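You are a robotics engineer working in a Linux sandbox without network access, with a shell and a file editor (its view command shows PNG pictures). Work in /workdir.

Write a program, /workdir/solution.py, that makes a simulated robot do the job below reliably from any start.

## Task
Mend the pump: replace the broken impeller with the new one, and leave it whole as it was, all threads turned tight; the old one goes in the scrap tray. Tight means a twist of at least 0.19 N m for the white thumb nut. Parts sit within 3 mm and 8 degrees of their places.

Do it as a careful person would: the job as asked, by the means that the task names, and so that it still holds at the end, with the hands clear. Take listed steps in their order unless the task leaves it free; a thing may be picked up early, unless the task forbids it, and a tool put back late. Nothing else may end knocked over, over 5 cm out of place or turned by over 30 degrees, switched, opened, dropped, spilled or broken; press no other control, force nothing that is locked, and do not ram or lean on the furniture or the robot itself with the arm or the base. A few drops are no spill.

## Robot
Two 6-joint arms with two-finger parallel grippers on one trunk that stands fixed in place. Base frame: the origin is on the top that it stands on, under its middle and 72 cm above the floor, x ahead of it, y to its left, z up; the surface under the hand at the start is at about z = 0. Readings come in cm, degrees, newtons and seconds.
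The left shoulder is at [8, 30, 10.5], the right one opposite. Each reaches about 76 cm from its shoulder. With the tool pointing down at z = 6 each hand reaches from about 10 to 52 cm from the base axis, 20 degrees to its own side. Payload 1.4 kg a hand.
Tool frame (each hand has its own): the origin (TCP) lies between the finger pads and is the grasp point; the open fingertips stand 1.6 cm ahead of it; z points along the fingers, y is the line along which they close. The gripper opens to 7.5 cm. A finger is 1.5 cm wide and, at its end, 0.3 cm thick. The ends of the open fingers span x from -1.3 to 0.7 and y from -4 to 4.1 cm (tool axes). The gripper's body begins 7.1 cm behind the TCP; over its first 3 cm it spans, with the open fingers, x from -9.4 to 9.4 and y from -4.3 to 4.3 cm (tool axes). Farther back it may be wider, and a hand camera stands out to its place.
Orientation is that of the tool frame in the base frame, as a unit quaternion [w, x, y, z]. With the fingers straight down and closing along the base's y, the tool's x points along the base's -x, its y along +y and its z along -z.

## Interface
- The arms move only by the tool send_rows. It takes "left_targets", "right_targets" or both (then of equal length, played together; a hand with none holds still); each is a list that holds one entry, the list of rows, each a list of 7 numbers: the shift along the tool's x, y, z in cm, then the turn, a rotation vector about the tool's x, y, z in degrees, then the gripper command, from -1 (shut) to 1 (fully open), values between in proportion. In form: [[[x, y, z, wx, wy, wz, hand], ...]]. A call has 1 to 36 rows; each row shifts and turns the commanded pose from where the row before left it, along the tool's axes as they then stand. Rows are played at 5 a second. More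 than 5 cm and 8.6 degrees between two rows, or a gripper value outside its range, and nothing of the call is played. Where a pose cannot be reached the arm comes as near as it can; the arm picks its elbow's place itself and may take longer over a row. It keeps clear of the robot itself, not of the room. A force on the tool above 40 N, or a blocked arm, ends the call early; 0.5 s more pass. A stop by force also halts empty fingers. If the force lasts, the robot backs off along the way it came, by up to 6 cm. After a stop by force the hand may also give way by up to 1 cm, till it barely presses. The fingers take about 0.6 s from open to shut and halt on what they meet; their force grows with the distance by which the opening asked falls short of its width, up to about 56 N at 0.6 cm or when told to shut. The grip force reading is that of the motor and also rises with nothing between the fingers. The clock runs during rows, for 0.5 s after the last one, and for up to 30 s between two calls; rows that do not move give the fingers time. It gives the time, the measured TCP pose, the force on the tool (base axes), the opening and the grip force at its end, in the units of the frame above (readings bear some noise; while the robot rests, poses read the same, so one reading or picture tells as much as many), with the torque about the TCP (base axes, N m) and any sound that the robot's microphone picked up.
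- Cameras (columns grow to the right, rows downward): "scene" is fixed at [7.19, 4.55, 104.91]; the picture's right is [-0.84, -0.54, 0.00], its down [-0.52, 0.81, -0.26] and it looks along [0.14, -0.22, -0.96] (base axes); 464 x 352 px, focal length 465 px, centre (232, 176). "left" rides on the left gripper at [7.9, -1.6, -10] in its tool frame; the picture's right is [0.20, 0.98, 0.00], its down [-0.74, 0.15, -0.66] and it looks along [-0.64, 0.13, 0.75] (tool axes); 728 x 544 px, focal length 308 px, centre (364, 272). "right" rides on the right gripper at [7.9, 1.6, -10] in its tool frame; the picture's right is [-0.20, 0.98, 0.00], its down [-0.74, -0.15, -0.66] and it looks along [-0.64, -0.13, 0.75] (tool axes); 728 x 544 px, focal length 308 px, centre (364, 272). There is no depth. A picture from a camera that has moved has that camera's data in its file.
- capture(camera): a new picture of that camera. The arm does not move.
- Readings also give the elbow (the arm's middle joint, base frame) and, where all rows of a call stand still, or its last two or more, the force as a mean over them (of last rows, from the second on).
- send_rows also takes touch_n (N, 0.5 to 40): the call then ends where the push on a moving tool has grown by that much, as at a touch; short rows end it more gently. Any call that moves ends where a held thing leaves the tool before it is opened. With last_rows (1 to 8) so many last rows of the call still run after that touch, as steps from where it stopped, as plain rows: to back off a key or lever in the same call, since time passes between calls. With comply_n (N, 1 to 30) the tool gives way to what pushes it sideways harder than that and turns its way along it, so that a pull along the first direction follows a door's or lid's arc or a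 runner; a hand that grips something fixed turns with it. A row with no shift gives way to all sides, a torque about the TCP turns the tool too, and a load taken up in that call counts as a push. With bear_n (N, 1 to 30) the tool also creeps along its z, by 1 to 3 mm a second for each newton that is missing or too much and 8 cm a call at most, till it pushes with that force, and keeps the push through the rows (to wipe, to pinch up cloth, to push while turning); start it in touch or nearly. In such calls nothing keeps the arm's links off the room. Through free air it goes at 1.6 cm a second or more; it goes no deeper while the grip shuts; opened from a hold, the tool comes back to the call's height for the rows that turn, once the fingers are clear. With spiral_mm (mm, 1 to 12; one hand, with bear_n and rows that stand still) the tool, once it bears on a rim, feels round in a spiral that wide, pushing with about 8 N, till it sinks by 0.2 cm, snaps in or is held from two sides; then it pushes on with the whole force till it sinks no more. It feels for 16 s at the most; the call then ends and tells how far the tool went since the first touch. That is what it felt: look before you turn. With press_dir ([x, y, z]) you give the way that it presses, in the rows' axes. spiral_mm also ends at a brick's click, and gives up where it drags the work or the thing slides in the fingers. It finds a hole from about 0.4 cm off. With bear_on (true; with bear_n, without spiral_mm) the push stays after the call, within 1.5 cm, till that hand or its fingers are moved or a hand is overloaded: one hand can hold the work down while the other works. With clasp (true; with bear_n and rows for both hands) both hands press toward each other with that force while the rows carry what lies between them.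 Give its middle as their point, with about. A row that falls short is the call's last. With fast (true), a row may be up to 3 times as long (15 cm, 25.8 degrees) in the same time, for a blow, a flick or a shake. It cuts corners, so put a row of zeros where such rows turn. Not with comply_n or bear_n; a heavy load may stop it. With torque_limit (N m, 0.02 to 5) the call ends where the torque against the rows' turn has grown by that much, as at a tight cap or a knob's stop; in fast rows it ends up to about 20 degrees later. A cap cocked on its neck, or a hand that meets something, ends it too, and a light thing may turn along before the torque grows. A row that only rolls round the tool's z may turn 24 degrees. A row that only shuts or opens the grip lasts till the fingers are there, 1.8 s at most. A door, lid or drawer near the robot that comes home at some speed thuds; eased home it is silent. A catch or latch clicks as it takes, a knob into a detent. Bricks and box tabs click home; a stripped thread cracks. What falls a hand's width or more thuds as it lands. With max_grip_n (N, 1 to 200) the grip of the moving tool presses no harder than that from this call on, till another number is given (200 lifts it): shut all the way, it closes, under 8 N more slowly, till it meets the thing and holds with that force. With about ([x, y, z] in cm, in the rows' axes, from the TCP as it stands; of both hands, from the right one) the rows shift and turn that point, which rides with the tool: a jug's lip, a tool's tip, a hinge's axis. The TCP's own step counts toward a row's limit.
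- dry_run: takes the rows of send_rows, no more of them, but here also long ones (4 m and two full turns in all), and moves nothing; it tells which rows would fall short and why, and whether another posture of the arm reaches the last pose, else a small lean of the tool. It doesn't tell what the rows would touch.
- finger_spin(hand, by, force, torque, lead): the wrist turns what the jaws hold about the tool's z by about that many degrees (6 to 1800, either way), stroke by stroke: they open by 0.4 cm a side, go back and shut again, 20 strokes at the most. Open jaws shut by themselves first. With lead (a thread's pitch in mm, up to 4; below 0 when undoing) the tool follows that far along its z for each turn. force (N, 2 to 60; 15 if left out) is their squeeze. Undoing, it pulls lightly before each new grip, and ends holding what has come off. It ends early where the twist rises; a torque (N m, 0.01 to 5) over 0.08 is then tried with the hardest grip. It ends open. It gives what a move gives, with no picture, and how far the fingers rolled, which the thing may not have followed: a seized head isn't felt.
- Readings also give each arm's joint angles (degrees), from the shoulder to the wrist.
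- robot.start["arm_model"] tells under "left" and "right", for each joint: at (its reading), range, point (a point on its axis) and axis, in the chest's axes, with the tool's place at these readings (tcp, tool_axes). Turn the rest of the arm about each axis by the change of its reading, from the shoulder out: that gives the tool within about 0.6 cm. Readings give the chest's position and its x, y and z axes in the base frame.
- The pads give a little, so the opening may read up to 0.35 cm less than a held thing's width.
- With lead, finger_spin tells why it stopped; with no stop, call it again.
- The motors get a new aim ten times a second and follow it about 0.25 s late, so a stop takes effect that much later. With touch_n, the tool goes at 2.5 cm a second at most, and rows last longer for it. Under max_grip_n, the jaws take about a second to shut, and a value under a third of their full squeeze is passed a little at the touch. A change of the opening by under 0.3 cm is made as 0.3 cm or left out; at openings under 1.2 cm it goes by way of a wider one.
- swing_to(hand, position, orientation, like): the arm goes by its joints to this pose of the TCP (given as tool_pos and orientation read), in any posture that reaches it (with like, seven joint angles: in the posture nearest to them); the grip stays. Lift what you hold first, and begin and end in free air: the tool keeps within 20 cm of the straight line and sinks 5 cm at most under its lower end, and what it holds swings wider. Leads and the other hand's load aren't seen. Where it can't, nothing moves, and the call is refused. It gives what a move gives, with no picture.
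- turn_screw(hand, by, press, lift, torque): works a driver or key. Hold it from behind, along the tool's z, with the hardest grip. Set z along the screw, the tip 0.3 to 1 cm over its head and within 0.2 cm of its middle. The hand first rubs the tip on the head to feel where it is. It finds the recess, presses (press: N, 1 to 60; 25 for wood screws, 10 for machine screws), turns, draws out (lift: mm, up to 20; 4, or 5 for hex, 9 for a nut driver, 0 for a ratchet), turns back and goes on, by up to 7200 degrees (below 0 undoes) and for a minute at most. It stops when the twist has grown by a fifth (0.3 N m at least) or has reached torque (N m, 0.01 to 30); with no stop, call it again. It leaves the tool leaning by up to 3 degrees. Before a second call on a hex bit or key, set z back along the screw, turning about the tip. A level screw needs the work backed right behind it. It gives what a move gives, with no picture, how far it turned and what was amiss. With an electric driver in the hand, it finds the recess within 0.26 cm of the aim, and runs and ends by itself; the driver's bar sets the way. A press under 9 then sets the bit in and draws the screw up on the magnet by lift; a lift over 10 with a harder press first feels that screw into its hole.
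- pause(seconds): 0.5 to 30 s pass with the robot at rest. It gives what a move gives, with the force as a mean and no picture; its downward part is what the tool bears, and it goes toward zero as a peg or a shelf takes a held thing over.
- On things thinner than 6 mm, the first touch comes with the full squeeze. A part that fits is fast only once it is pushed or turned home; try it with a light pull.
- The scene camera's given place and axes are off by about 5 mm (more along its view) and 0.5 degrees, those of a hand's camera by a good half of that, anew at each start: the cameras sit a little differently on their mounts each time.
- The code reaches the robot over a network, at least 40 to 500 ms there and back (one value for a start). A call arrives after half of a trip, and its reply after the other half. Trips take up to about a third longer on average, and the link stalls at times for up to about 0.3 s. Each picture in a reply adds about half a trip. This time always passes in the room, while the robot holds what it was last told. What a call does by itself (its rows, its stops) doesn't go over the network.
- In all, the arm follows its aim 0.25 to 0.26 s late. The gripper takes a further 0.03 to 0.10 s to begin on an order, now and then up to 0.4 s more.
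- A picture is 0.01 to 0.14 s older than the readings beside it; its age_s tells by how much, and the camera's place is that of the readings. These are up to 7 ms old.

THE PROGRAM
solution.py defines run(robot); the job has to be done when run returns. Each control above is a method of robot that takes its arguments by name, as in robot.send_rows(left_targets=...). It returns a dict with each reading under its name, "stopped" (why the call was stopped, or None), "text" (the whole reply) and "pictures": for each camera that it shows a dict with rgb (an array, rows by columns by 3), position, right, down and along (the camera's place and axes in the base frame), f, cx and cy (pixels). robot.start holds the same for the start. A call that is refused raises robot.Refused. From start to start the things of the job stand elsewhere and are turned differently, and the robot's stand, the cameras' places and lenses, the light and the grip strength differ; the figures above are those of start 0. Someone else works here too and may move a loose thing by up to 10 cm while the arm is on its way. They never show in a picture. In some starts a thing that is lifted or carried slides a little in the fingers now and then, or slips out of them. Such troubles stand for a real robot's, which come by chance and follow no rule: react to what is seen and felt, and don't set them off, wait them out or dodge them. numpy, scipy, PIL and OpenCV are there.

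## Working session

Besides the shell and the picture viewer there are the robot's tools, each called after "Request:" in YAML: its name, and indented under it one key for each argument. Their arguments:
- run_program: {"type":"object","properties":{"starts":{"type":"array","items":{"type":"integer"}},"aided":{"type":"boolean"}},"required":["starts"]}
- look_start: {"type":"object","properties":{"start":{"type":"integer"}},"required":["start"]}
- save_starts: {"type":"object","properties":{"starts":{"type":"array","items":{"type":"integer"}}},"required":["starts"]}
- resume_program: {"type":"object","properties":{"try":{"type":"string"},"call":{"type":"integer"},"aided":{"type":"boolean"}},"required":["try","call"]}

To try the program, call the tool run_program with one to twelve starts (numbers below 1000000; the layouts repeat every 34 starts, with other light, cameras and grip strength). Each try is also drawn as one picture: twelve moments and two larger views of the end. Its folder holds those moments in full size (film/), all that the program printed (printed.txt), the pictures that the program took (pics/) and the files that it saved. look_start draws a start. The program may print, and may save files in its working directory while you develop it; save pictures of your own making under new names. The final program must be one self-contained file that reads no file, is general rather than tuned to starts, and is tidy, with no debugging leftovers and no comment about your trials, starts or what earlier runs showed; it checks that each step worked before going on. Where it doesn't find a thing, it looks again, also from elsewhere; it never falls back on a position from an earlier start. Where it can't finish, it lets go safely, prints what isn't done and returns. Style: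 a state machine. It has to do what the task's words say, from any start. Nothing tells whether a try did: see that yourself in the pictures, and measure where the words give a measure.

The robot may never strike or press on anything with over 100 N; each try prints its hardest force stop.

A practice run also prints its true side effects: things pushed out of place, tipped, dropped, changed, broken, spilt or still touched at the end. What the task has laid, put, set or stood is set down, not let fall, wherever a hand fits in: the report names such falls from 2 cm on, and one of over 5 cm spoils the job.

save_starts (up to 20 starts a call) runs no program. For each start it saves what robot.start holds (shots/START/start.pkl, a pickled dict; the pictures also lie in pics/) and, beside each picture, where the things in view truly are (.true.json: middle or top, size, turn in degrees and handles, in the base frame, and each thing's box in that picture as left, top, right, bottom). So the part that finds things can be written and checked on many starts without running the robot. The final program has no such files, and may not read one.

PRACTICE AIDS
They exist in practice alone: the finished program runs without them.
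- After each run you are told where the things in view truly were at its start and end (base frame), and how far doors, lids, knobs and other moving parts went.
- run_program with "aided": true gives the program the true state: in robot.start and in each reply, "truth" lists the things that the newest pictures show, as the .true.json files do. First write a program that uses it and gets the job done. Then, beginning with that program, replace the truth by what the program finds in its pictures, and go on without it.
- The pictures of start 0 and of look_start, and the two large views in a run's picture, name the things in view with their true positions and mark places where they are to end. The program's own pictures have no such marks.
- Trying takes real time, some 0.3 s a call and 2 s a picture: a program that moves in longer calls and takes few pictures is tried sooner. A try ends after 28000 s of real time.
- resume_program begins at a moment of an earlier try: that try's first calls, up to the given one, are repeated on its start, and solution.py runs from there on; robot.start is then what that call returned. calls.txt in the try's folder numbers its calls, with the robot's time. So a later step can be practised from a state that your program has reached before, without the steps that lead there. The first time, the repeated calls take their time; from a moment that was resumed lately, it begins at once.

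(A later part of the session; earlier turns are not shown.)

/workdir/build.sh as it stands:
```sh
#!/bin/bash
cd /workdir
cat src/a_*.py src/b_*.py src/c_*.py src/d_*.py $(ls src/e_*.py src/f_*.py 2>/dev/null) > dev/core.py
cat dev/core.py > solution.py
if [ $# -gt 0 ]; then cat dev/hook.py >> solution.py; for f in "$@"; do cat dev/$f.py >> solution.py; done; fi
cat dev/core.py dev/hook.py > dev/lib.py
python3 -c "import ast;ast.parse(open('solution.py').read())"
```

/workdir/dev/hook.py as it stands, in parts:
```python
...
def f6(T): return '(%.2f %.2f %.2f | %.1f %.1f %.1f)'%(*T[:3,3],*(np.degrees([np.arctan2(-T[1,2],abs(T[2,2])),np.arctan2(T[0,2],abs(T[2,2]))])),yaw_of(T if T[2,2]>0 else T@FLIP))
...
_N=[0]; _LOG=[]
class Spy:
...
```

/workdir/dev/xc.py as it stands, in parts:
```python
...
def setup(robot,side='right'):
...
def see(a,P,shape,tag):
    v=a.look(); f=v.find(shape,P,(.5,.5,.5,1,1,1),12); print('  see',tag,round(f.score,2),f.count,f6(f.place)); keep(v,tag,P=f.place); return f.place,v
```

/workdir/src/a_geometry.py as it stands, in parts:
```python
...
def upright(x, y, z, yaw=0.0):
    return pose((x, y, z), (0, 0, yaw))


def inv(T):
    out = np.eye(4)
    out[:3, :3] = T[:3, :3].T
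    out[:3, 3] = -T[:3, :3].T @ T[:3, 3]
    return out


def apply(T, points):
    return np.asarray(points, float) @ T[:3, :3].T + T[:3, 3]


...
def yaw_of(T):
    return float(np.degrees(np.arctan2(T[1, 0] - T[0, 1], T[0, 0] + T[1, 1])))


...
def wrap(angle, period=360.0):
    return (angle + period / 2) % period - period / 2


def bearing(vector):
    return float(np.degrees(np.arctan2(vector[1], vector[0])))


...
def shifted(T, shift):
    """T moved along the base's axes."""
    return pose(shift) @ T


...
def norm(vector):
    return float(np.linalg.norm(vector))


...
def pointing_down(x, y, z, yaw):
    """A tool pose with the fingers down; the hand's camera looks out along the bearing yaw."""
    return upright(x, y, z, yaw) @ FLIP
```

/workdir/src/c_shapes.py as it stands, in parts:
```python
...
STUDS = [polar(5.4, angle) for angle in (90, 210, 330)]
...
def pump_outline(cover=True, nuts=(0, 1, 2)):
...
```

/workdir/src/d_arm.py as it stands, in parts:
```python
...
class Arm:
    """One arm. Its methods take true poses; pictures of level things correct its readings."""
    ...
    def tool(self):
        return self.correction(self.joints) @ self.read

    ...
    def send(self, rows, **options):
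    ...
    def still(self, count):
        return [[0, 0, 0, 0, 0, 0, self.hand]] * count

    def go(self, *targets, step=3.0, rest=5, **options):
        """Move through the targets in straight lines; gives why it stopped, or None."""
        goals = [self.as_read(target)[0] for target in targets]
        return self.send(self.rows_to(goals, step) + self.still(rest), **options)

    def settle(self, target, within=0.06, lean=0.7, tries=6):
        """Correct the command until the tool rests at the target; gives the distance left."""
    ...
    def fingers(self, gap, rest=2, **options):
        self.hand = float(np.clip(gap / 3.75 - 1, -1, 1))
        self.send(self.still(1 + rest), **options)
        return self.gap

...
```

View /workdir/pics/a.png

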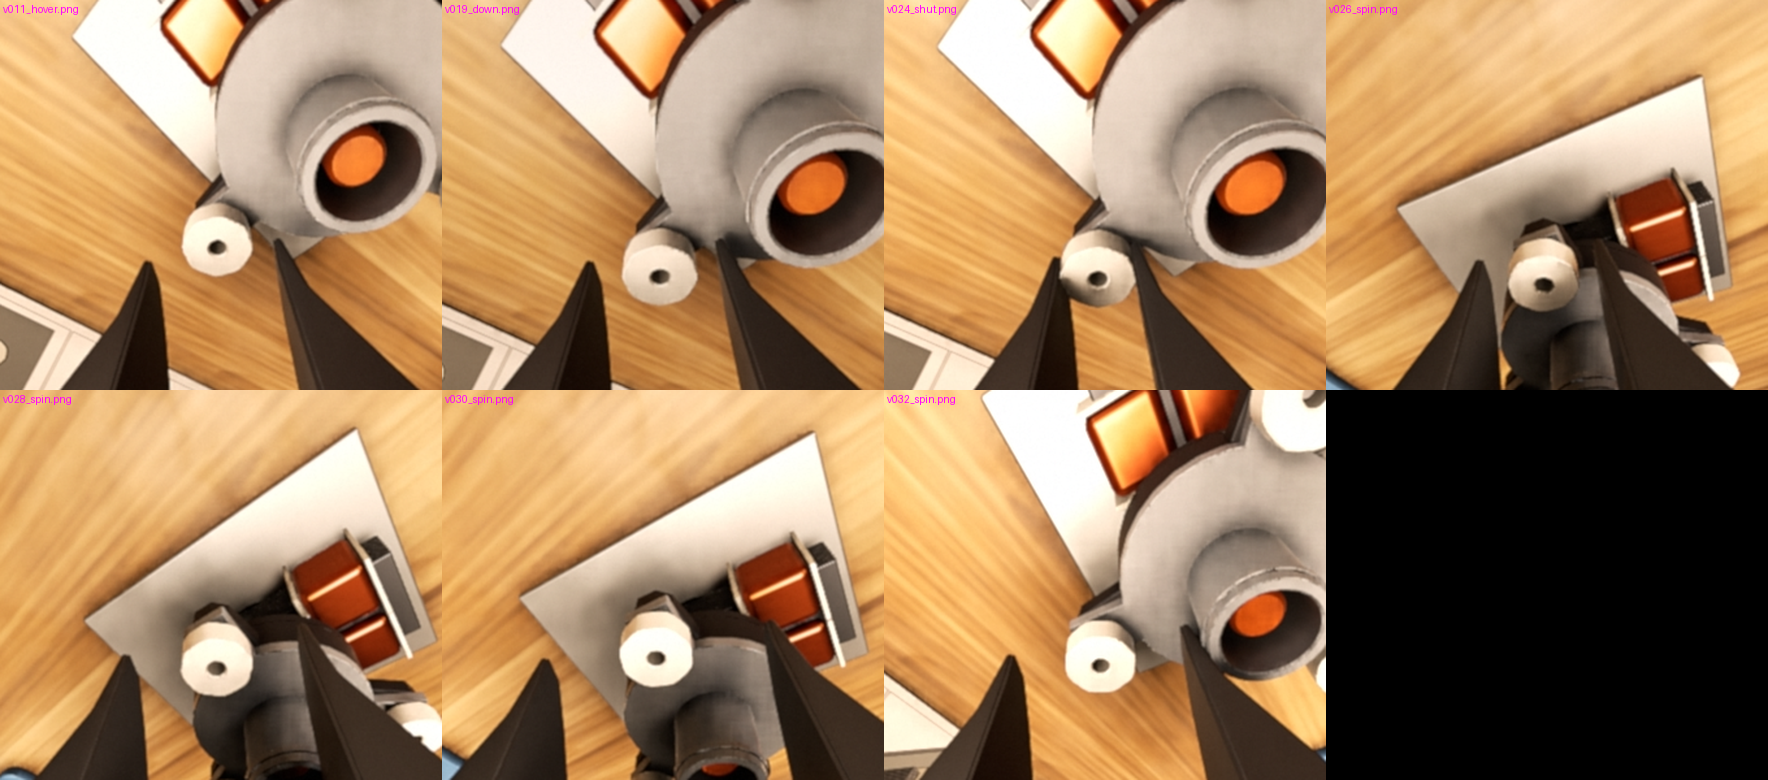

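```bash
cd /workdir
cat > dev/x2.py <<'EOF'
def run(robot):
    robot=Spy(robot); a,P,y0=setup(robot)
    k=min(range(3),key=lambda k:abs(wrap(yaw_of(P)+bearing(STUDS[k])-y0)))
    out=bearing(STUDS[k]); mid=wrap(y0-yaw_of(P)-out)
    lo,hi=max(mid-100,-125),min(mid+100,125); print(lo,hi)
    def at(z,ang): return P@pointing_down(*STUDS[k],z,out+ang)
    def arc(z0,z1,a0,a1):
        n=int(np.ceil(abs(a1-a0)/7.9)); return [at(z0+(z1-z0)*i/n,a0+(a1-a0)*i/n) for i in range(1,n+1)]
    def rel(tag):
        T=inv(P@upright(*STUDS[k],0))@a.tool; print(f"   {tag} #{_N[0]} t={a.reply['clock']} rel={f6(T)} F={a.force} Tq={a.torque} gap={a.gap} gf={a.reply['right_finger_force']} {a.reply['stopped'] or ''}")
    def nut():
        c=apply(P,(*STUDS[k],0))
        print('   truth:',[(t['centre'],t['yaw'],t['tilt']) for t in robot.truth if 'centre' in t and ('body' in t['name'] or ('nut' in t['name'] and norm(np.array(t['centre'][:2])-c[:2])<3))])
    z=10.6
    a.fingers(3.8); a.go(at(15,mid),at(12.5,mid))
    P,v=see(a,P,pump_outline(),'hover')
    a.go(at(z,mid),step=1); a.go(*arc(z,z,mid,lo)); 
    dz=(hi-lo)/3600
    for i in range(22):
        rel('ready')
        if i%3==0: P,v=see(a,P,pump_outline(),'ready'); a.settle(at(z,lo),within=.1); rel('set')
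        a.fingers(0,max_grip_n=56 if i==0 else 20); rel('shut')
        a.go(*arc(z,z+dz,lo,hi),rest=2); z+=dz; rel('turned'); nut()
        z1=a.tool[2,3]
        a.go(at(z+.4,hi),step=.2,rest=3); rel('pull'); nut()
        if a.tool[2,3]-z1>.3:
            a.go(at(z+.8,hi),step=.2,rest=3); rel('pull2'); nut()
            if a.tool[2,3]-z1>.65: break
        a.go(at(z,hi),rest=0); a.fingers(3.8,rest=0)
        a.go(*arc(z,z,hi,lo),rest=4)
    see(a,P,pump_outline(),'off')
    a.go(at(13.5,hi)); see(a,P,pump_outline(),'up'); nut()
EOF
./build.sh xc x2
```

```text
(no output)
```

Request:
run_program:
  starts: [3]
  aided: true

```text
start 3: the program ran to its end; ended at 330 s after 130 calls; force stops 0; side effects: none; picture: runs/008_start3/film.png
truly, at the start (base frame, cm): drain pump body middle [26.7, -6.6, 5.2], turned -101.0 degrees; new impeller middle [23.9, 23.7, 1.9], turned -91.0 degrees; grey pump cover middle [27.8, -6.8, 10.0], turned -101.0 degrees; orange shaft cap middle [26.7, -6.6, 10.3], turned -101.0 degrees; white thumb nut middle [32.0, -7.6, 9.2], turned -101.0 degrees; white thumb nut middle [24.9, -1.5, 9.2], turned -101.0 degrees; white thumb nut middle [23.2, -10.7, 9.2], turned -101.0 degrees; scrap tray top [22.9, -29.5, 0.4], turned -77.0 degrees; blue spares tray middle [23.9, 23.7, 0.6], turned -91.0 degrees; scrap tray middle [22.9, -29.5, 1.3], turned -77.0 degrees; pump leaflet middle [58.4, -3.6, 13.3], turned -92.0 degrees
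truly, at the end (base frame, cm): drain pump body middle [26.7, -6.7, 5.2], turned -101.0 degrees; new impeller middle [23.9, 23.7, 1.9], turned -91.0 degrees; grey pump cover middle [27.8, -6.9, 10.0], turned -101.0 degrees; orange shaft cap middle [26.7, -6.7, 10.3], turned -101.0 degrees; white thumb nut middle [36.5, -10.3, 0.8], turned -15.0 degrees; white thumb nut middle [24.9, -1.6, 9.2], turned -101.0 degrees; white thumb nut middle [23.2, -10.8, 9.2], turned -101.0 degrees; scrap tray top [22.9, -29.5, 0.4], turned -77.0 degrees; blue spares tray middle [23.9, 23.7, 0.6], turned -91.0 degrees; scrap tray middle [22.9, -29.5, 1.3], turned -77.0 degrees; pump leaflet middle [58.4, -3.6, 13.3], turned -92.0 degrees
03] gap=2.36 gf=15.9 
   truth: [([26.7, -6.6, 5.2], -101.0, 0), ([32.0, -7.6, 9.8], -111.0, 0)]
   ready #104 t=269.0 rel=(0.48 0.22 11.11 | 0.8 0.1 49.1) F=[2.5 1.9 0.8] Tq=[-0.03  0.01  0.  ] gap=3.76 gf=0.0 
   shut #105 t=271.3 rel=(0.43 0.29 11.09 | 0.3 -0.3 49.0) F=[3.5 3.  2.4] Tq=[-0.1   0.16  0.06] gap=2.39 gf=15.5 
   turned #106 t=276.8 rel=(-0.22 -0.12 11.21 | 1.5 -1.9 -146.0) F=[-0.8  5.9  5.9] Tq=[-0.03 -0.06 -0.05] gap=2.39 gf=16.1 
   truth: [([26.7, -6.6, 5.2], -101.0, 0), ([32.1, -7.7, 9.9], 54.0, 3)]
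   pull #107 t=278.5 rel=(-0.19 -0.13 11.32 | 1.7 -1.8 -145.6) F=[-4.1  2.1 -1.5] Tq=[ 0.04  0.01 -0.06] gap=2.39 gf=16.2 
   truth: [([26.7, -6.6, 5.2], -101.0, 0), ([32.1, -7.7, 10.0], 54.0, 3)]
   ready #110 t=286.3 rel=(0.57 0.19 11.17 | 0.6 -0.1 49.2) F=[3.7 2.1 1.4] Tq=[0.01 0.05 0.02] gap=3.8 gf=0.0 
   shut #111 t=288.8 rel=(0.47 0.39 11.23 | 0.3 -0.5 48.9) F=[-3.2 -1.  -0.3] Tq=[-0.02  0.02  0.05] gap=2.36 gf=16.1 
   turned #112 t=292.2 rel=(-0.82 1.59 11.18 | -2.8 -3.5 123.0) F=[ 0.5  0.4 -0.5] Tq=[ 0.02 -0.05 -0.02] gap=0.0 gf=2.2 stopped in row 11 (right hand): the held thing left the tool; the commanded pose is now the measured one
   truth: [([26.7, -6.6, 5.2], -101.0, 0), ([32.0, -7.6, 9.8], -16.0, 0)]
   pull #113 t=295.9 rel=(-1.36 0.71 11.45 | -1.2 -3.1 -144.9) F=[2.9 6.1 0.7] Tq=[ 0.03 -0.06 -0.01] gap=0.0 gf=1.5 
   truth: [([26.7, -6.6, 5.2], -101.0, 0), ([32.0, -7.6, 9.8], -16.0, 0)]
   ready #116 t=304.3 rel=(2.84 -2.58 11.06 | 4.4 2.9 48.8) F=[2.2 2.2 1.4] Tq=[ 0.02 -0.01 -0.01] gap=3.8 gf=0.1 
  see ready 0.74 302 (26.01 -6.83 -0.02 | -0.1 0.0 -100.8)
   set #123 t=315.4 rel=(-0.07 -0.01 11.42 | -0.2 -0.2 48.2) F=[-0.3 -0.5  1.2] Tq=[-0.02 -0.03 -0.03] gap=3.8 gf=0.1 
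   shut #124 t=318.8 rel=(-0.05 -0.05 11.31 | -0.1 -0.1 48.4) F=[-1.9 -0.8  0. ] Tq=[-0.03 -0.05 -0.01] gap=0.0 gf=10.5 
   turned #125 t=324.5 rel=(2.65 -1.98 11.17 | 2.7 2.9 -146.4) F=[4.  1.8 0.7] Tq=[ 0.03  0.01 -0.04] gap=0.0 gf=10.0 
   truth: [([26.7, -6.7, 5.2], -101.0, 0)]
   pull #126 t=326.2 rel=(2.78 -2.12 11.52 | 3.0 3.2 -146.3) F=[ 0.9 -0.2 -2.1] Tq=[-0.01 -0.05 -0.05] gap=0.0 gf=10.4 
   truth: [([26.7, -6.7, 5.2], -101.0, 0)]
   pull2 #127 t=327.8 rel=(2.81 -2.11 11.88 | 3.0 3.2 -146.3) F=[ 0.5  0.2 -1.9] Tq=[-0.02 -0.02 -0.03] gap=0.0 gf=10.8 
   truth: [([26.7, -6.7, 5.2], -101.0, 0)]
  see off 0.7 244 (25.93 -6.84 0.10 | 0.1 0.4 -100.3)
  see up 0.71 259 (25.97 -6.87 0.06 | 0.0 0.4 -100.4)
   truth: [([26.7, -6.7, 5.2], -101.0, 0)]
```

```bash
cd /workdir; D=$(ls -d runs/*/ | tail -1); echo $D; wc -l $D/printed.txt; sed -n 5,60p $D/printed.txt | cut -c1-170
```

```text
runs/008_start3/
119 runs/008_start3//printed.txt
-41.44641051868189 125
  see hover 0.84 325 (26.11 -6.82 0.04 | 0.2 0.1 -100.5)
   ready #13 t=27.7 rel=(0.25 -0.09 10.56 | 0.4 0.7 49.3) F=[2.7 2.7 2.2] Tq=[-0.07  0.    0.08] gap=3.8 gf=0.0 
  see ready 0.81 307 (26.09 -6.76 -0.02 | -0.0 0.0 -100.5)
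   set #16 t=31.3 rel=(-0.01 -0.02 10.59 | 0.1 0.1 48.5) F=[1.1 0.4 0.2] Tq=[-0.04  0.02  0.02] gap=3.8 gf=0.0 
   shut #17 t=32.8 rel=(0.04 -0.06 10.59 | 0.2 0.2 48.4) F=[ 1.6 -1.1  0.4] Tq=[ 0.06 -0.04 -0.01] gap=2.32 gf=53.0 
   turned #18 t=38.5 rel=(-0.15 -0.11 10.69 | 0.4 -0.3 -146.2) F=[2.  3.4 2.7] Tq=[ 0.25 -0.24 -0.09] gap=2.32 gf=53.1 
   truth: [([26.7, -6.6, 5.2], -101.0, 0), ([32.0, -7.6, 9.3], 66.0, 0)]
   pull #19 t=40.1 rel=(-0.08 -0.07 10.73 | 0.4 -0.3 -145.8) F=[-1.8 -1.7 -7.7] Tq=[ 0.02 -0.18 -0.06] gap=2.32 gf=52.8 
   truth: [([26.7, -6.6, 5.2], -101.0, 0), ([32.0, -7.6, 9.3], 66.0, 0)]
   ready #22 t=47.9 rel=(0.09 -0.18 10.52 | 0.6 0.0 49.2) F=[ 0.4  0.9 -1.4] Tq=[0.03 0.04 0.02] gap=3.84 gf=0.1 
   shut #23 t=50.2 rel=(0.01 -0.17 10.60 | 0.5 -0.0 49.2) F=[3.3 1.7 2.6] Tq=[-0.05  0.    0.04] gap=2.39 gf=15.9 
   turned #24 t=56.2 rel=(0.05 0.02 10.71 | -0.0 -0.1 -145.5) F=[3.1 4.1 2.8] Tq=[-0.1   0.16 -0.04] gap=2.39 gf=15.8 
   truth: [([26.7, -6.6, 5.2], -101.0, 0), ([32.0, -7.6, 9.3], -130.0, 0)]
   pull #25 t=58.4 rel=(0.04 0.02 10.80 | 0.3 -0.2 -145.6) F=[ -3.7  -4.5 -11.5] Tq=[ 0.02 -0.17  0.  ] gap=2.39 gf=16.0 
   truth: [([26.7, -6.6, 5.2], -101.0, 0), ([32.0, -7.6, 9.4], -130.0, 0)]
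   ready #28 t=66.2 rel=(0.06 -0.11 10.61 | 0.5 0.1 49.1) F=[3.3 2.5 0.9] Tq=[-0.03  0.02  0.05] gap=3.8 gf=0.0 
   shut #29 t=68.4 rel=(0.02 -0.11 10.61 | 0.4 0.0 49.0) F=[3.9 2.4 2.4] Tq=[-0.13  0.07  0.06] gap=2.39 gf=16.0 
   turned #30 t=74.0 rel=(0.00 0.01 10.73 | -0.0 -0.4 -145.9) F=[2.2 3.  1. ] Tq=[ 0.1  -0.13 -0.1 ] gap=2.39 gf=16.0 
   truth: [([26.7, -6.6, 5.2], -101.0, 0), ([32.0, -7.6, 9.4], 36.0, 0)]
   pull #31 t=75.7 rel=(0.08 0.03 10.81 | 0.2 -0.2 -145.6) F=[ -3.5  -4.9 -12.9] Tq=[-0.06 -0.15 -0.08] gap=2.39 gf=15.8 
   truth: [([26.7, -6.6, 5.2], -101.0, 0), ([32.0, -7.6, 9.4], 36.0, 0)]
   ready #34 t=83.5 rel=(0.08 -0.14 10.70 | 0.6 -0.1 49.1) F=[ 1.7  0.9 -0.4] Tq=[0.03 0.05 0.02] gap=3.76 gf=0.1 
  see ready 0.76 310 (26.12 -6.79 -0.04 | -0.2 -0.1 -100.4)
   set #37 t=87.2 rel=(-0.02 -0.06 10.76 | 0.1 -0.0 48.5) F=[-1.4 -1.2 -0.4] Tq=[0.05 0.05 0.05] gap=3.76 gf=0.0 
   shut #38 t=89.4 rel=(0.09 -0.04 10.86 | 0.3 0.2 48.4) F=[2.9 2.1 2.2] Tq=[-0.07 -0.01  0.  ] gap=2.43 gf=16.1 
   turned #39 t=95.7 rel=(-0.04 0.02 10.91 | 0.2 -0.7 -145.6) F=[2.1 3.8 5.5] Tq=[-0.1   0.09 -0.05] gap=2.39 gf=16.0 
   truth: [([26.7, -6.6, 5.2], -101.0, 0), ([32.0, -7.6, 9.4], -159.0, 0)]
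   pull #40 t=97.3 rel=(-0.01 0.02 10.96 | 0.2 -0.7 -145.5) F=[-2.4 -2.3 -6.5] Tq=[ 0.02 -0.09 -0.02] gap=2.39 gf=15.9 
   truth: [([26.7, -6.6, 5.2], -101.0, 0), ([32.0, -7.6, 9.4], -159.0, 0)]
   ready #43 t=105.4 rel=(0.25 -0.13 10.72 | 0.7 0.3 49.2) F=[-0.6  0.4 -1.3] Tq=[0.   0.06 0.02] gap=3.8 gf=0.1 
   shut #44 t=107.7 rel=(0.12 -0.04 10.76 | 0.4 -0.0 49.2) F=[ 1.  -0.4  0.4] Tq=[ 0.25 -0.05  0.03] gap=2.36 gf=16.0 
   turned #45 t=113.1 rel=(-0.05 0.00 10.83 | 0.3 -0.3 -145.7) F=[1.5 3.6 3.8] Tq=[ 0.04 -0.07 -0.1 ] gap=2.36 gf=15.8 
   truth: [([26.7, -6.6, 5.2], -101.0, 0), ([32.0, -7.6, 9.5], 7.0, 0)]
   pull #46 t=114.8 rel=(0.01 -0.01 10.89 | 0.4 -0.3 -145.5) F=[-2.2 -2.4 -9.7] Tq=[-0.02 -0.16 -0.07] gap=2.36 gf=16.2 
   truth: [([26.7, -6.6, 5.2], -101.0, 0), ([32.0, -7.6, 9.5], 7.0, 0)]
   ready #49 t=122.6 rel=(0.16 -0.12 10.81 | 0.7 0.2 49.2) F=[4.2 2.2 0.8] Tq=[0.02 0.03 0.01] gap=3.76 gf=0.0 
   shut #50 t=124.8 rel=(0.11 -0.03 10.77 | 0.6 -0.1 49.2) F=[0.8 1.5 0.6] Tq=[0.01 0.05 0.02] gap=2.43 gf=16.0 
   turned #51 t=130.3 rel=(0.06 0.05 10.90 | 0.1 -0.7 -145.8) F=[1.2 4.  3. ] Tq=[ 0.05 -0.08 -0.08] gap=2.43 gf=15.7 
   truth: [([26.7, -6.6, 5.2], -101.0, 0), ([32.0, -7.6, 9.5], 173.0, 0)]
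   pull #52 t=132.5 rel=(0.10 0.04 10.95 | 0.6 -0.5 -145.5) F=[-3.4 -3.7 -9.4] Tq=[ 0.04 -0.16 -0.04] gap=2.39 gf=16.0 
   truth: [([26.7, -6.6, 5.2], -101.0, 0), ([32.0, -7.6, 9.5], 173.0, 0)]
   ready #55 t=140.3 rel=(0.25 0.02 10.87 | 0.7 0.1 49.1) F=[3.6 2.2 1.2] Tq=[0.02 0.   0.07] gap=3.8 gf=0.2 
  see ready 0.73 307 (26.07 -6.79 -0.05 | -0.2 -0.0 -100.4)
   set #57 t=142.2 rel=(0.08 0.01 10.93 | 0.6 -0.0 48.9) F=[-1.5 -1.3 -0.9] Tq=[ 0.   -0.01  0.02] gap=3.8 gf=0.1 
   shut #58 t=144.4 rel=(0.11 -0.00 10.90 | 0.2 0.1 48.9) F=[-3.4 -2.6 -0.3] Tq=[0.13 0.05 0.06] gap=2.36 gf=15.8 
   turned #59 t=149.9 rel=(-0.03 0.01 10.96 | 0.2 -1.0 -145.7) F=[0.9 4.2 5.2] Tq=[ 0.05 -0.05 -0.08] gap=2.36 gf=16.1 
   truth: [([26.7, -6.6, 5.2], -101.0, 0), ([32.0, -7.6, 9.6], -22.0, 0)]
   pull #60 t=151.7 rel=(-0.03 0.04 11.03 | 0.5 -0.6 -145.5) F=[-4.3 -2.2 -7.5] Tq=[-0.07 -0.12 -0.04] gap=2.36 gf=15.9 
   truth: [([26.7, -6.6, 5.2], -101.0, 0), ([32.0, -7.6, 9.6], -22.0, 0)]
   ready #63 t=159.5 rel=(0.17 -0.03 10.81 | 0.7 0.0 49.0) F=[2.9 2.2 1.6] Tq=[-0.02  0.02  0.01] gap=3.76 gf=0.0 
   shut #64 t=161.7 rel=(0.14 0.05 10.80 | 0.6 -0.0 48.9) F=[2.2 1.4 1.8] Tq=[0.01 0.04 0.07] gap=2.39 gf=15.8 
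   turned #65 t=167.2 rel=(-0.02 0.06 10.95 | 0.6 -0.7 -146.0) F=[0.6 4.  2.3] Tq=[ 0.09 -0.14 -0.09] gap=2.39 gf=16.2 
   truth: [([26.7, -6.6, 5.2], -101.0, 0), ([32.0, -7.6, 9.6], 143.0, 0)]
   pull #66 t=168.9 rel=(0.03 0.05 11.00 | 0.9 -0.6 -145.5) F=[ -3.6  -3.9 -10.8] Tq=[ 0.   -0.15 -0.05] gap=2.39 gf=15.8 
   truth: [([26.7, -6.6, 5.2], -101.0, 0), ([32.0, -7.6, 9.6], 143.0, 0)]
```

```bash
cd /workdir; D=runs/008_start3; sed -n 61,96p $D/printed.txt | cut -c1-130 | grep -v shut | sed 's/(\[26.7, -6.6, 5.2\], -101.0, 0), //'; ls -la --time-style=full-iso $D | head -8; ls $D/*.png | tr '\n' ' '
```

```text
   ready #69 t=176.7 rel=(0.44 0.01 10.94 | 0.7 0.0 49.4) F=[4.2 2.8 1.1] Tq=[0.01 0.02 0.05] gap=3.8 gf=0.1 
   turned #71 t=184.5 rel=(-0.11 0.00 11.03 | 0.6 -1.3 -146.0) F=[-1.1  5.1  6.8] Tq=[ 0.   -0.14 -0.05] gap=2.36 gf=15.9 
   truth: [([32.0, -7.6, 9.7], -52.0, 0)]
   pull #72 t=186.2 rel=(-0.06 -0.01 11.11 | 0.7 -1.3 -145.7) F=[-4.6 -2.2 -9.6] Tq=[-0.04 -0.17 -0.06] gap=2.36 gf=15.9 
   truth: [([32.0, -7.6, 9.7], -52.0, 0)]
   ready #75 t=193.8 rel=(0.41 0.06 10.90 | 0.6 0.1 49.1) F=[2.8 2.8 2.2] Tq=[0.05 0.03 0.05] gap=3.76 gf=0.0 
  see ready 0.72 306 (26.12 -6.79 -0.05 | -0.2 -0.1 -100.5)
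   set #77 t=195.7 rel=(0.05 0.04 10.97 | 0.2 -0.1 48.8) F=[ 3.   1.2 -0.2] Tq=[-0.02  0.05  0.05] gap=3.76 gf=0.0 
   turned #79 t=203.4 rel=(-0.05 0.03 11.01 | 0.9 -1.2 -145.7) F=[-0.1  4.6  6. ] Tq=[-0.08 -0.05 -0.1 ] gap=2.43 gf=15.6 
   truth: [([32.0, -7.6, 9.7], 114.0, 0)]
   pull #80 t=205.1 rel=(-0.01 -0.02 11.08 | 1.0 -1.3 -145.6) F=[-4.2 -2.7 -7.2] Tq=[ 0.01 -0.17 -0.04] gap=2.43 gf=15.5 
   truth: [([32.0, -7.6, 9.7], 114.0, 0)]
   ready #83 t=212.9 rel=(0.47 0.11 10.99 | 0.6 0.0 49.3) F=[3.  1.7 1.2] Tq=[0.01 0.08 0.05] gap=3.84 gf=0.0 
   turned #85 t=220.7 rel=(-0.15 -0.10 11.05 | 1.2 -2.1 -146.1) F=[0.2 5.3 5.7] Tq=[ 0.08 -0.04 -0.11] gap=2.36 gf=16.0 
   truth: [([32.0, -7.6, 9.8], -82.0, 0)]
   pull #86 t=222.8 rel=(-0.15 -0.11 11.11 | 1.6 -1.3 -145.7) F=[-4.6 -1.7 -8.9] Tq=[ 0.15 -0.13 -0.08] gap=2.36 gf=16.2 
   truth: [([32.0, -7.6, 9.8], -82.0, 0)]
   ready #89 t=230.7 rel=(0.46 0.09 10.89 | 0.6 0.0 49.2) F=[2.1 1.9 0.9] Tq=[-0.02  0.03  0.03] gap=3.84 gf=0.1 
   turned #91 t=238.6 rel=(-0.13 -0.07 11.03 | 1.2 -1.6 -145.8) F=[-0.8  5.4  2.4] Tq=[-0.03 -0.08 -0.07] gap=2.43 gf=15.9 
   truth: [([32.0, -7.6, 9.8], 83.0, 0)]
   pull #92 t=240.3 rel=(-0.09 -0.09 11.09 | 1.2 -1.6 -145.7) F=[-2.6  0.8 -5.7] Tq=[ 0.03 -0.15 -0.06] gap=2.43 gf=16.0 
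   truth: [([32.0, -7.6, 9.8], 83.0, 0)]
   ready #95 t=248.0 rel=(0.48 0.12 11.03 | 0.8 0.0 49.1) F=[2.9 1.6 0.8] Tq=[0.   0.03 0.04] gap=3.84 gf=0.2 
  see ready 0.73 306 (26.12 -6.83 -0.04 | -0.2 -0.0 -100.5)
   set #98 t=251.6 rel=(0.01 0.03 11.17 | -0.1 0.1 48.5) F=[1.4 0.9 0.7] Tq=[0.04 0.06 0.07] gap=3.84 gf=0.1 
   turned #100 t=259.4 rel=(-0.02 0.02 11.22 | 1.1 -1.7 -146.0) F=[-1.   5.4  7.3] Tq=[ 0.   -0.11 -0.08] gap=2.36 gf=15.4 
   truth: [([32.0, -7.6, 9.8], -112.0, 0)]
   pull #101 t=261.1 rel=(0.02 0.03 11.29 | 1.3 -1.5 -145.6) F=[-1.9  2.7 -4.7] Tq=[ 0.03 -0.14 -0.03] gap=2.36 gf=15.9 
   truth: [([32.0, -7.6, 9.8], -111.0, 0)]
   ready #104 t=269.0 rel=(0.48 0.22 11.11 | 0.8 0.1 49.1) F=[2.5 1.9 0.8] Tq=[-0.03  0.01  0.  ] gap=3.76 gf=0.0 
total 17304
drwxr-xr-x 4 agent agent    4096 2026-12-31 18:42:02.332440902 +0000 .
drwxr-xr-x 8 agent agent    4096 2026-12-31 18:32:42.412420437 +0000 ..
-rw-r--r-- 1 agent agent    2680 1970-01-01 00:00:00.000000000 +0000 calls.txt
drwxr-xr-x 2 agent agent    4096 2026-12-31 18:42:02.312440901 +0000 film
-rw-r--r-- 1 agent agent 1716312 1970-01-01 00:00:00.000000000 +0000 film.png
drwxr-xr-x 2 agent agent    4096 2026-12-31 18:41:52.300794610 +0000 pics
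-rw-r--r-- 1 agent agent   11895 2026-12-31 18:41:52.404440539 +0000 printed.txt
runs/008_start3/film.png runs/008_start3/v011_hover.png runs/008_start3/v014_ready.png runs/008_start3/v035_ready.png runs/008_start3/v056_ready.png runs/008_start3/v076_ready.png runs/008_start3/v096_ready.png runs/008_start3/v117_ready.png runs/008_start3/v128_off.png runs/008_start3/v130_up.png 
```

```bash
cd /workdir
cat > dev/x3.py <<'EOF'
def run(robot):
    robot=Spy(robot); a=Arm(robot,'right')
    c=np.array([28.,-22.]); at=lambda ang,z=13:pointing_down(*c,z,ang)
    def rel(tag):
        print(f"   {tag} #{_N[0]} t={a.reply['clock']} read={f6(shifted(a.read,(-c[0],-c[1],-13)))} cmd={f6(shifted(a.command,(-c[0],-c[1],-13)))} F={a.force} J={a.joints} {a.reply['stopped'] or ''}")
    a.go(at(0)); rel('a')
    def roll(deg,rate,rest,dz=0.):
        n=int(np.ceil(abs(deg)/rate)); return a.send([[0,0,dz/n,0,0,deg/n,a.hand]]*n+a.still(rest))
    roll(80,20,4); rel('b')
    for i in range(2):
        roll(-180,7.9,3,.01); rel('slow+')
        roll(180,7.9,3,-.01); rel('slow-')
    for i in range(3):
        roll(-180,23,0); rel('fast+')
        roll(180,23,0); rel('fast-')
    a.send(a.still(6)); rel('rest')
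    roll(-90,23,0); rel('half')
    a.send(a.still(6)); rel('rest')
    for i in range(2):
        a.send([[.004,.004,.004,.04,.04,0,1]]*25+a.still(3)); rel('tiny')
    a.send([[0,0,0,0,0,12,1]]*8,torque_limit=.02); rel('tq')
    a.send(a.still(6)); rel('rest')
    try: a.send([[0.03,0.03,0.03,0,0,-20,1]]*2); rel('mixed')
    except robot.Refused as e: print(e)
    try: a.send([[0.0,0.0,0.03,0,0,-20,1]]*2); rel('mixed z')
    except robot.Refused as e: print(e)
    a.send([[0.03,0.03,0.03,0.1,0.1,-24,1]]*2+a.still(1),fast=True); rel('fast')
EOF
./build.sh x3
```

```text
(no output)
```

Request:
run_program:
  starts: [3,6]

```text
start 3: the program ran to its end; ended at 67 s after 22 calls; force stops 0; side effects: none; picture: runs/009_start3/film.png
truly, at the start (base frame, cm): drain pump body middle [26.7, -6.6, 5.2], turned -101.0 degrees; new impeller middle [23.9, 23.7, 1.9], turned -91.0 degrees; grey pump cover middle [27.8, -6.8, 10.0], turned -101.0 degrees; orange shaft cap middle [26.7, -6.6, 10.3], turned -101.0 degrees; white thumb nut middle [32.0, -7.6, 9.2], turned -101.0 degrees; white thumb nut middle [24.9, -1.5, 9.2], turned -101.0 degrees; white thumb nut middle [23.2, -10.7, 9.2], turned -101.0 degrees; scrap tray top [22.9, -29.5, 0.4], turned -77.0 degrees; blue spares tray middle [23.9, 23.7, 0.6], turned -91.0 degrees; scrap tray middle [22.9, -29.5, 1.3], turned -77.0 degrees; pump leaflet middle [58.4, -3.6, 13.3], turned -92.0 degrees
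truly, at the end (base frame, cm): drain pump body middle [26.7, -6.6, 5.2], turned -101.0 degrees; new impeller middle [23.9, 23.7, 1.9], turned -91.0 degrees; grey pump cover middle [27.8, -6.8, 10.0], turned -101.0 degrees; orange shaft cap middle [26.7, -6.6, 10.3], turned -101.0 degrees; white thumb nut middle [32.0, -7.6, 9.2], turned -101.0 degrees; white thumb nut middle [24.9, -1.5, 9.2], turned -101.0 degrees; white thumb nut middle [23.2, -10.7, 9.2], turned -101.0 degrees; scrap tray top [22.9, -29.5, 0.4], turned -77.0 degrees; blue spares tray middle [23.9, 23.7, 0.6], turned -91.0 degrees; scrap tray middle [22.9, -29.5, 1.3], turned -77.0 degrees; pump leaflet middle [58.4, -3.6, 13.3], turned -92.0 degrees
=30.6 read=(-0.26 0.05 -0.01 | -0.2 -0.1 95.5) cmd=(0.00 0.00 -0.00 | 0.0 -0.0 100.0) F=[1.8 1.8 0.8] J=[ 30.1  -5.5 108.7  76.9  89.7 -65.4] 
   fast- #8 t=32.8 read=(-0.17 -0.03 0.11 | -0.3 -0.0 -75.5) cmd=(0.00 0.00 -0.00 | 0.0 -0.0 -80.0) F=[1.6 1.6 1.2] J=[  9.   -8.7 111.3  77.4  89.8  84.5] 
   fast+ #9 t=35.1 read=(-0.28 0.13 -0.01 | -0.2 -0.2 95.5) cmd=(0.00 0.00 -0.00 | 0.0 -0.0 100.0) F=[1.5 1.3 1.3] J=[ 30.2  -5.5 108.7  76.9  89.7 -65.3] 
   fast- #10 t=37.4 read=(-0.19 0.06 0.06 | -0.1 -0.2 -75.6) cmd=(0.00 0.00 -0.00 | 0.0 -0.0 -80.0) F=[2.8 0.3 1.6] J=[  9.2  -8.6 111.3  77.4  89.8  84.8] 
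   fast+ #11 t=39.7 read=(-0.07 0.14 -0.04 | -0.1 -0.2 97.4) cmd=(0.00 0.00 -0.00 | 0.0 -0.0 100.0) F=[2.2 1.1 1.4] J=[ 30.2  -5.1 108.4  77.   89.7 -67.2] 
   fast- #12 t=41.9 read=(-0.07 -0.01 0.01 | -0.3 0.0 -75.5) cmd=(0.00 0.00 -0.00 | 0.0 -0.0 -80.0) F=[ 2.6 -0.6  1.9] J=[  9.   -8.5 111.3  77.1  89.8  84.5] 
   rest #13 t=43.8 read=(0.20 0.06 0.02 | -0.2 -0.0 -79.3) cmd=(0.00 0.00 -0.00 | 0.0 -0.0 -80.0) F=[ 3.2 -0.1  1.5] J=[  9.1  -8.6 111.3  77.2  89.8  88.4] 
   half #14 t=45.3 read=(-0.07 0.19 0.08 | -0.2 -0.2 5.8) cmd=(0.00 0.00 -0.00 | 0.0 -0.0 10.0) F=[-2.6 -0.8 -1.3] J=[ 18.    1.1 102.2  76.9  89.7  12.2] 
   rest #15 t=47.1 read=(-0.04 -0.01 0.07 | -0.2 -0.2 9.2) cmd=(0.00 0.00 -0.00 | 0.0 -0.0 10.0) F=[-1.5  0.1 -1.7] J=[ 18.1   1.1 102.2  76.9  89.7   8.9] 
   tiny #16 t=53.4 read=(0.00 0.15 0.03 | 0.5 -0.6 9.9) cmd=(-0.12 0.08 -0.10 | 1.2 -0.8 10.0) F=[-0.9 -0.6 -0.9] J=[ 18.8   1.9 101.7  77.2  90.3   9. ] 
   tiny #17 t=59.6 read=(-0.04 0.11 0.02 | 1.6 -1.7 10.2) cmd=(-0.23 0.16 -0.20 | 2.3 -1.6 10.0) F=[-2.  -1.2 -1. ] J=[ 19.2   3.  100.8  78.3  91.    9.1] 
   tq #18 t=61.9 read=(-0.04 0.08 -0.03 | 1.9 -1.5 -83.3) cmd=(-0.23 0.16 -0.20 | 2.3 -1.6 -86.0) F=[1.6 0.3 1.4] J=[ 10.5  -8.1 110.8  79.   91.5  93.8] 
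   rest #19 t=63.8 read=(0.11 0.08 -0.02 | 1.8 -1.5 -85.7) cmd=(-0.23 0.16 -0.20 | 2.3 -1.6 -86.0) F=[1.9 0.1 1.7] J=[ 10.4  -8.1 110.8  79.1  91.5  96.2] 
   mixed #20 t=64.8 read=(0.10 0.30 -0.06 | 2.0 -1.9 -50.1) cmd=(-0.19 0.23 -0.26 | 2.3 -1.6 -46.0) F=[-1.4 -0.7 -1.8] J=[ 12.1  -1.8 105.4  78.8  91.5  62.2] 
   mixed z #21 t=65.9 read=(-0.05 0.44 -0.05 | 2.3 -1.9 -9.8) cmd=(-0.19 0.22 -0.32 | 2.3 -1.6 -6.0) F=[-2.1 -1.3 -2. ] J=[ 17.2   2.6 101.3  78.6  91.5  27. ] 
   fast #22 t=67.2 read=(-0.09 0.35 -0.17 | 2.6 -2.1 40.5) cmd=(-0.26 0.27 -0.38 | 2.6 -1.7 42.0) F=[1.8 0.4 1.9] J=[ 24.8   3.6 100.8  78.6  91.5 -15.7]

start 6: the program ran to its end; ended at 67 s after 22 calls; force stops 0; side effects: none; picture: runs/009_start6/film.png
truly, at the start (base frame, cm): drain pump body middle [20.2, -4.4, 5.2], turned -51.0 degrees; new impeller middle [24.9, 22.0, 1.9], turned -83.0 degrees; grey pump cover middle [21.0, -3.7, 10.0], turned -51.0 degrees; orange shaft cap middle [20.2, -4.4, 10.3], turned -51.0 degrees; white thumb nut middle [24.4, -1.0, 9.2], turned -51.0 degrees; white thumb nut middle [15.1, -2.5, 9.2], turned -51.0 degrees; white thumb nut middle [21.1, -9.7, 9.2], turned -51.0 degrees; scrap tray top [22.8, -29.8, 0.4], turned -96.0 degrees; blue spares tray middle [24.9, 22.0, 0.6], turned -83.0 degrees; scrap tray middle [22.8, -29.8, 1.3], turned -96.0 degrees; pump leaflet middle [59.7, -5.5, 13.3], turned -96.0 degrees
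truly, at the end (base frame, cm): drain pump body middle [20.2, -4.4, 5.2], turned -51.0 degrees; new impeller middle [24.9, 22.0, 1.9], turned -83.0 degrees; grey pump cover middle [21.0, -3.7, 10.0], turned -51.0 degrees; orange shaft cap middle [20.2, -4.4, 10.3], turned -51.0 degrees; white thumb nut middle [24.4, -1.0, 9.2], turned -51.0 degrees; white thumb nut middle [15.1, -2.5, 9.2], turned -51.0 degrees; white thumb nut middle [21.1, -9.7, 9.2], turned -51.0 degrees; scrap tray top [22.8, -29.8, 0.4], turned -96.0 degrees; blue spares tray middle [24.9, 22.0, 0.6], turned -83.0 degrees; scrap tray middle [22.8, -29.8, 1.3], turned -96.0 degrees; pump leaflet middle [59.7, -5.5, 13.3], turned -96.0 degrees
 88.5] 
   fast+ #7 t=30.3 read=(-0.22 -0.05 0.00 | -0.4 -0.1 95.7) cmd=(0.00 0.00 0.00 | 0.0 -0.0 100.0) F=[ 2.3  0.7 -0.1] J=[ 29.8  -5.7 108.8  76.7  89.7 -65.9] 
   fast- #8 t=32.5 read=(-0.23 0.05 -0.10 | -0.0 0.2 -75.5) cmd=(0.00 0.00 0.00 | 0.0 -0.0 -80.0) F=[2.6 1.  0.3] J=[  9.4  -8.9 111.9  76.9  90.   84.9] 
   fast+ #9 t=34.7 read=(-0.13 0.07 -0.02 | -0.3 -0.0 95.7) cmd=(0.00 0.00 0.00 | 0.0 -0.0 100.0) F=[2.4 1.4 0.7] J=[ 30.   -5.5 108.6  76.7  89.7 -65.8] 
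   fast- #10 t=36.9 read=(-0.04 0.02 0.02 | -0.0 0.3 -75.8) cmd=(0.00 0.00 0.00 | 0.0 -0.0 -80.0) F=[1.4 0.8 0.9] J=[  9.2  -8.7 111.4  77.   90.   85. ] 
   fast+ #11 t=39.1 read=(-0.25 0.17 -0.07 | -0.3 -0.0 95.8) cmd=(0.00 0.00 0.00 | 0.0 -0.0 100.0) F=[1.2 1.1 1.6] J=[ 30.3  -5.5 108.8  76.5  89.7 -65.4] 
   fast- #12 t=41.4 read=(-0.14 0.01 0.03 | -0.0 0.2 -75.7) cmd=(0.00 0.00 0.00 | 0.0 -0.0 -80.0) F=[2.4 1.1 0.8] J=[  9.3  -8.8 111.5  77.1  90.   85. ] 
   rest #13 t=43.2 read=(0.02 0.07 -0.01 | -0.0 0.2 -79.4) cmd=(0.00 0.00 0.00 | 0.0 -0.0 -80.0) F=[2.5 0.  1.5] J=[  9.3  -9.  111.8  77.1  90.   88.8] 
   half #14 t=44.6 read=(-0.26 0.23 0.05 | -0.1 -0.1 6.0) cmd=(0.00 0.00 0.00 | 0.0 -0.0 10.0) F=[-2.6 -1.7 -1.9] J=[ 18.4   0.7 102.7  76.7  89.8  12.4] 
   rest #15 t=46.4 read=(-0.25 0.03 0.04 | -0.1 -0.1 9.1) cmd=(0.00 0.00 0.00 | 0.0 -0.0 10.0) F=[-3.4 -1.  -0.2] J=[ 18.4   0.7 102.7  76.7  89.9   9.3] 
   tiny #16 t=52.6 read=(0.02 0.12 0.08 | 0.6 -0.6 9.8) cmd=(-0.12 0.08 -0.10 | 1.2 -0.8 10.0) F=[-2.7 -1.1 -1. ] J=[ 18.8   2.  101.4  77.5  90.4   9. ] 
   tiny #17 t=58.8 read=(0.06 0.08 0.04 | 1.9 -1.4 10.3) cmd=(-0.23 0.16 -0.20 | 2.3 -1.6 10.0) F=[-2.4 -1.5 -1.2] J=[ 19.3   3.2 100.5  78.4  91.3   9. ] 
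   tq #18 t=62.2 read=(0.05 0.04 0.00 | 1.9 -1.3 -84.5) cmd=(-0.23 0.16 -0.20 | 2.3 -1.6 -86.0) F=[2.2 0.4 1.1] J=[ 10.5  -8.2 110.8  79.1  91.6  95.1] 
   rest #19 t=64.0 read=(0.08 0.04 0.00 | 1.9 -1.3 -85.1) cmd=(-0.23 0.16 -0.20 | 2.3 -1.6 -86.0) F=[2.1 0.3 1.4] J=[ 10.5  -8.2 110.8  79.1  91.6  95.7] 
   mixed #20 t=65.0 read=(-0.01 0.25 0.00 | 2.1 -1.8 -49.8) cmd=(-0.19 0.23 -0.26 | 2.3 -1.6 -46.0) F=[-2.6 -0.6 -2.2] J=[ 12.2  -2.2 105.6  78.8  91.6  62.1] 
   mixed z #21 t=66.1 read=(-0.09 0.26 0.00 | 2.3 -1.8 -9.6) cmd=(-0.19 0.22 -0.32 | 2.3 -1.6 -6.0) F=[-3.2 -0.4 -2.1] J=[ 17.    2.3 101.4  78.7  91.6  26.6] 
   fast #22 t=67.3 read=(-0.26 0.19 -0.14 | 2.5 -2.0 40.6) cmd=(-0.26 0.27 -0.38 | 2.6 -1.7 42.0) F=[0.9 0.4 1.2] J=[ 24.6   3.  101.3  78.5  91.4 -15.9]
```

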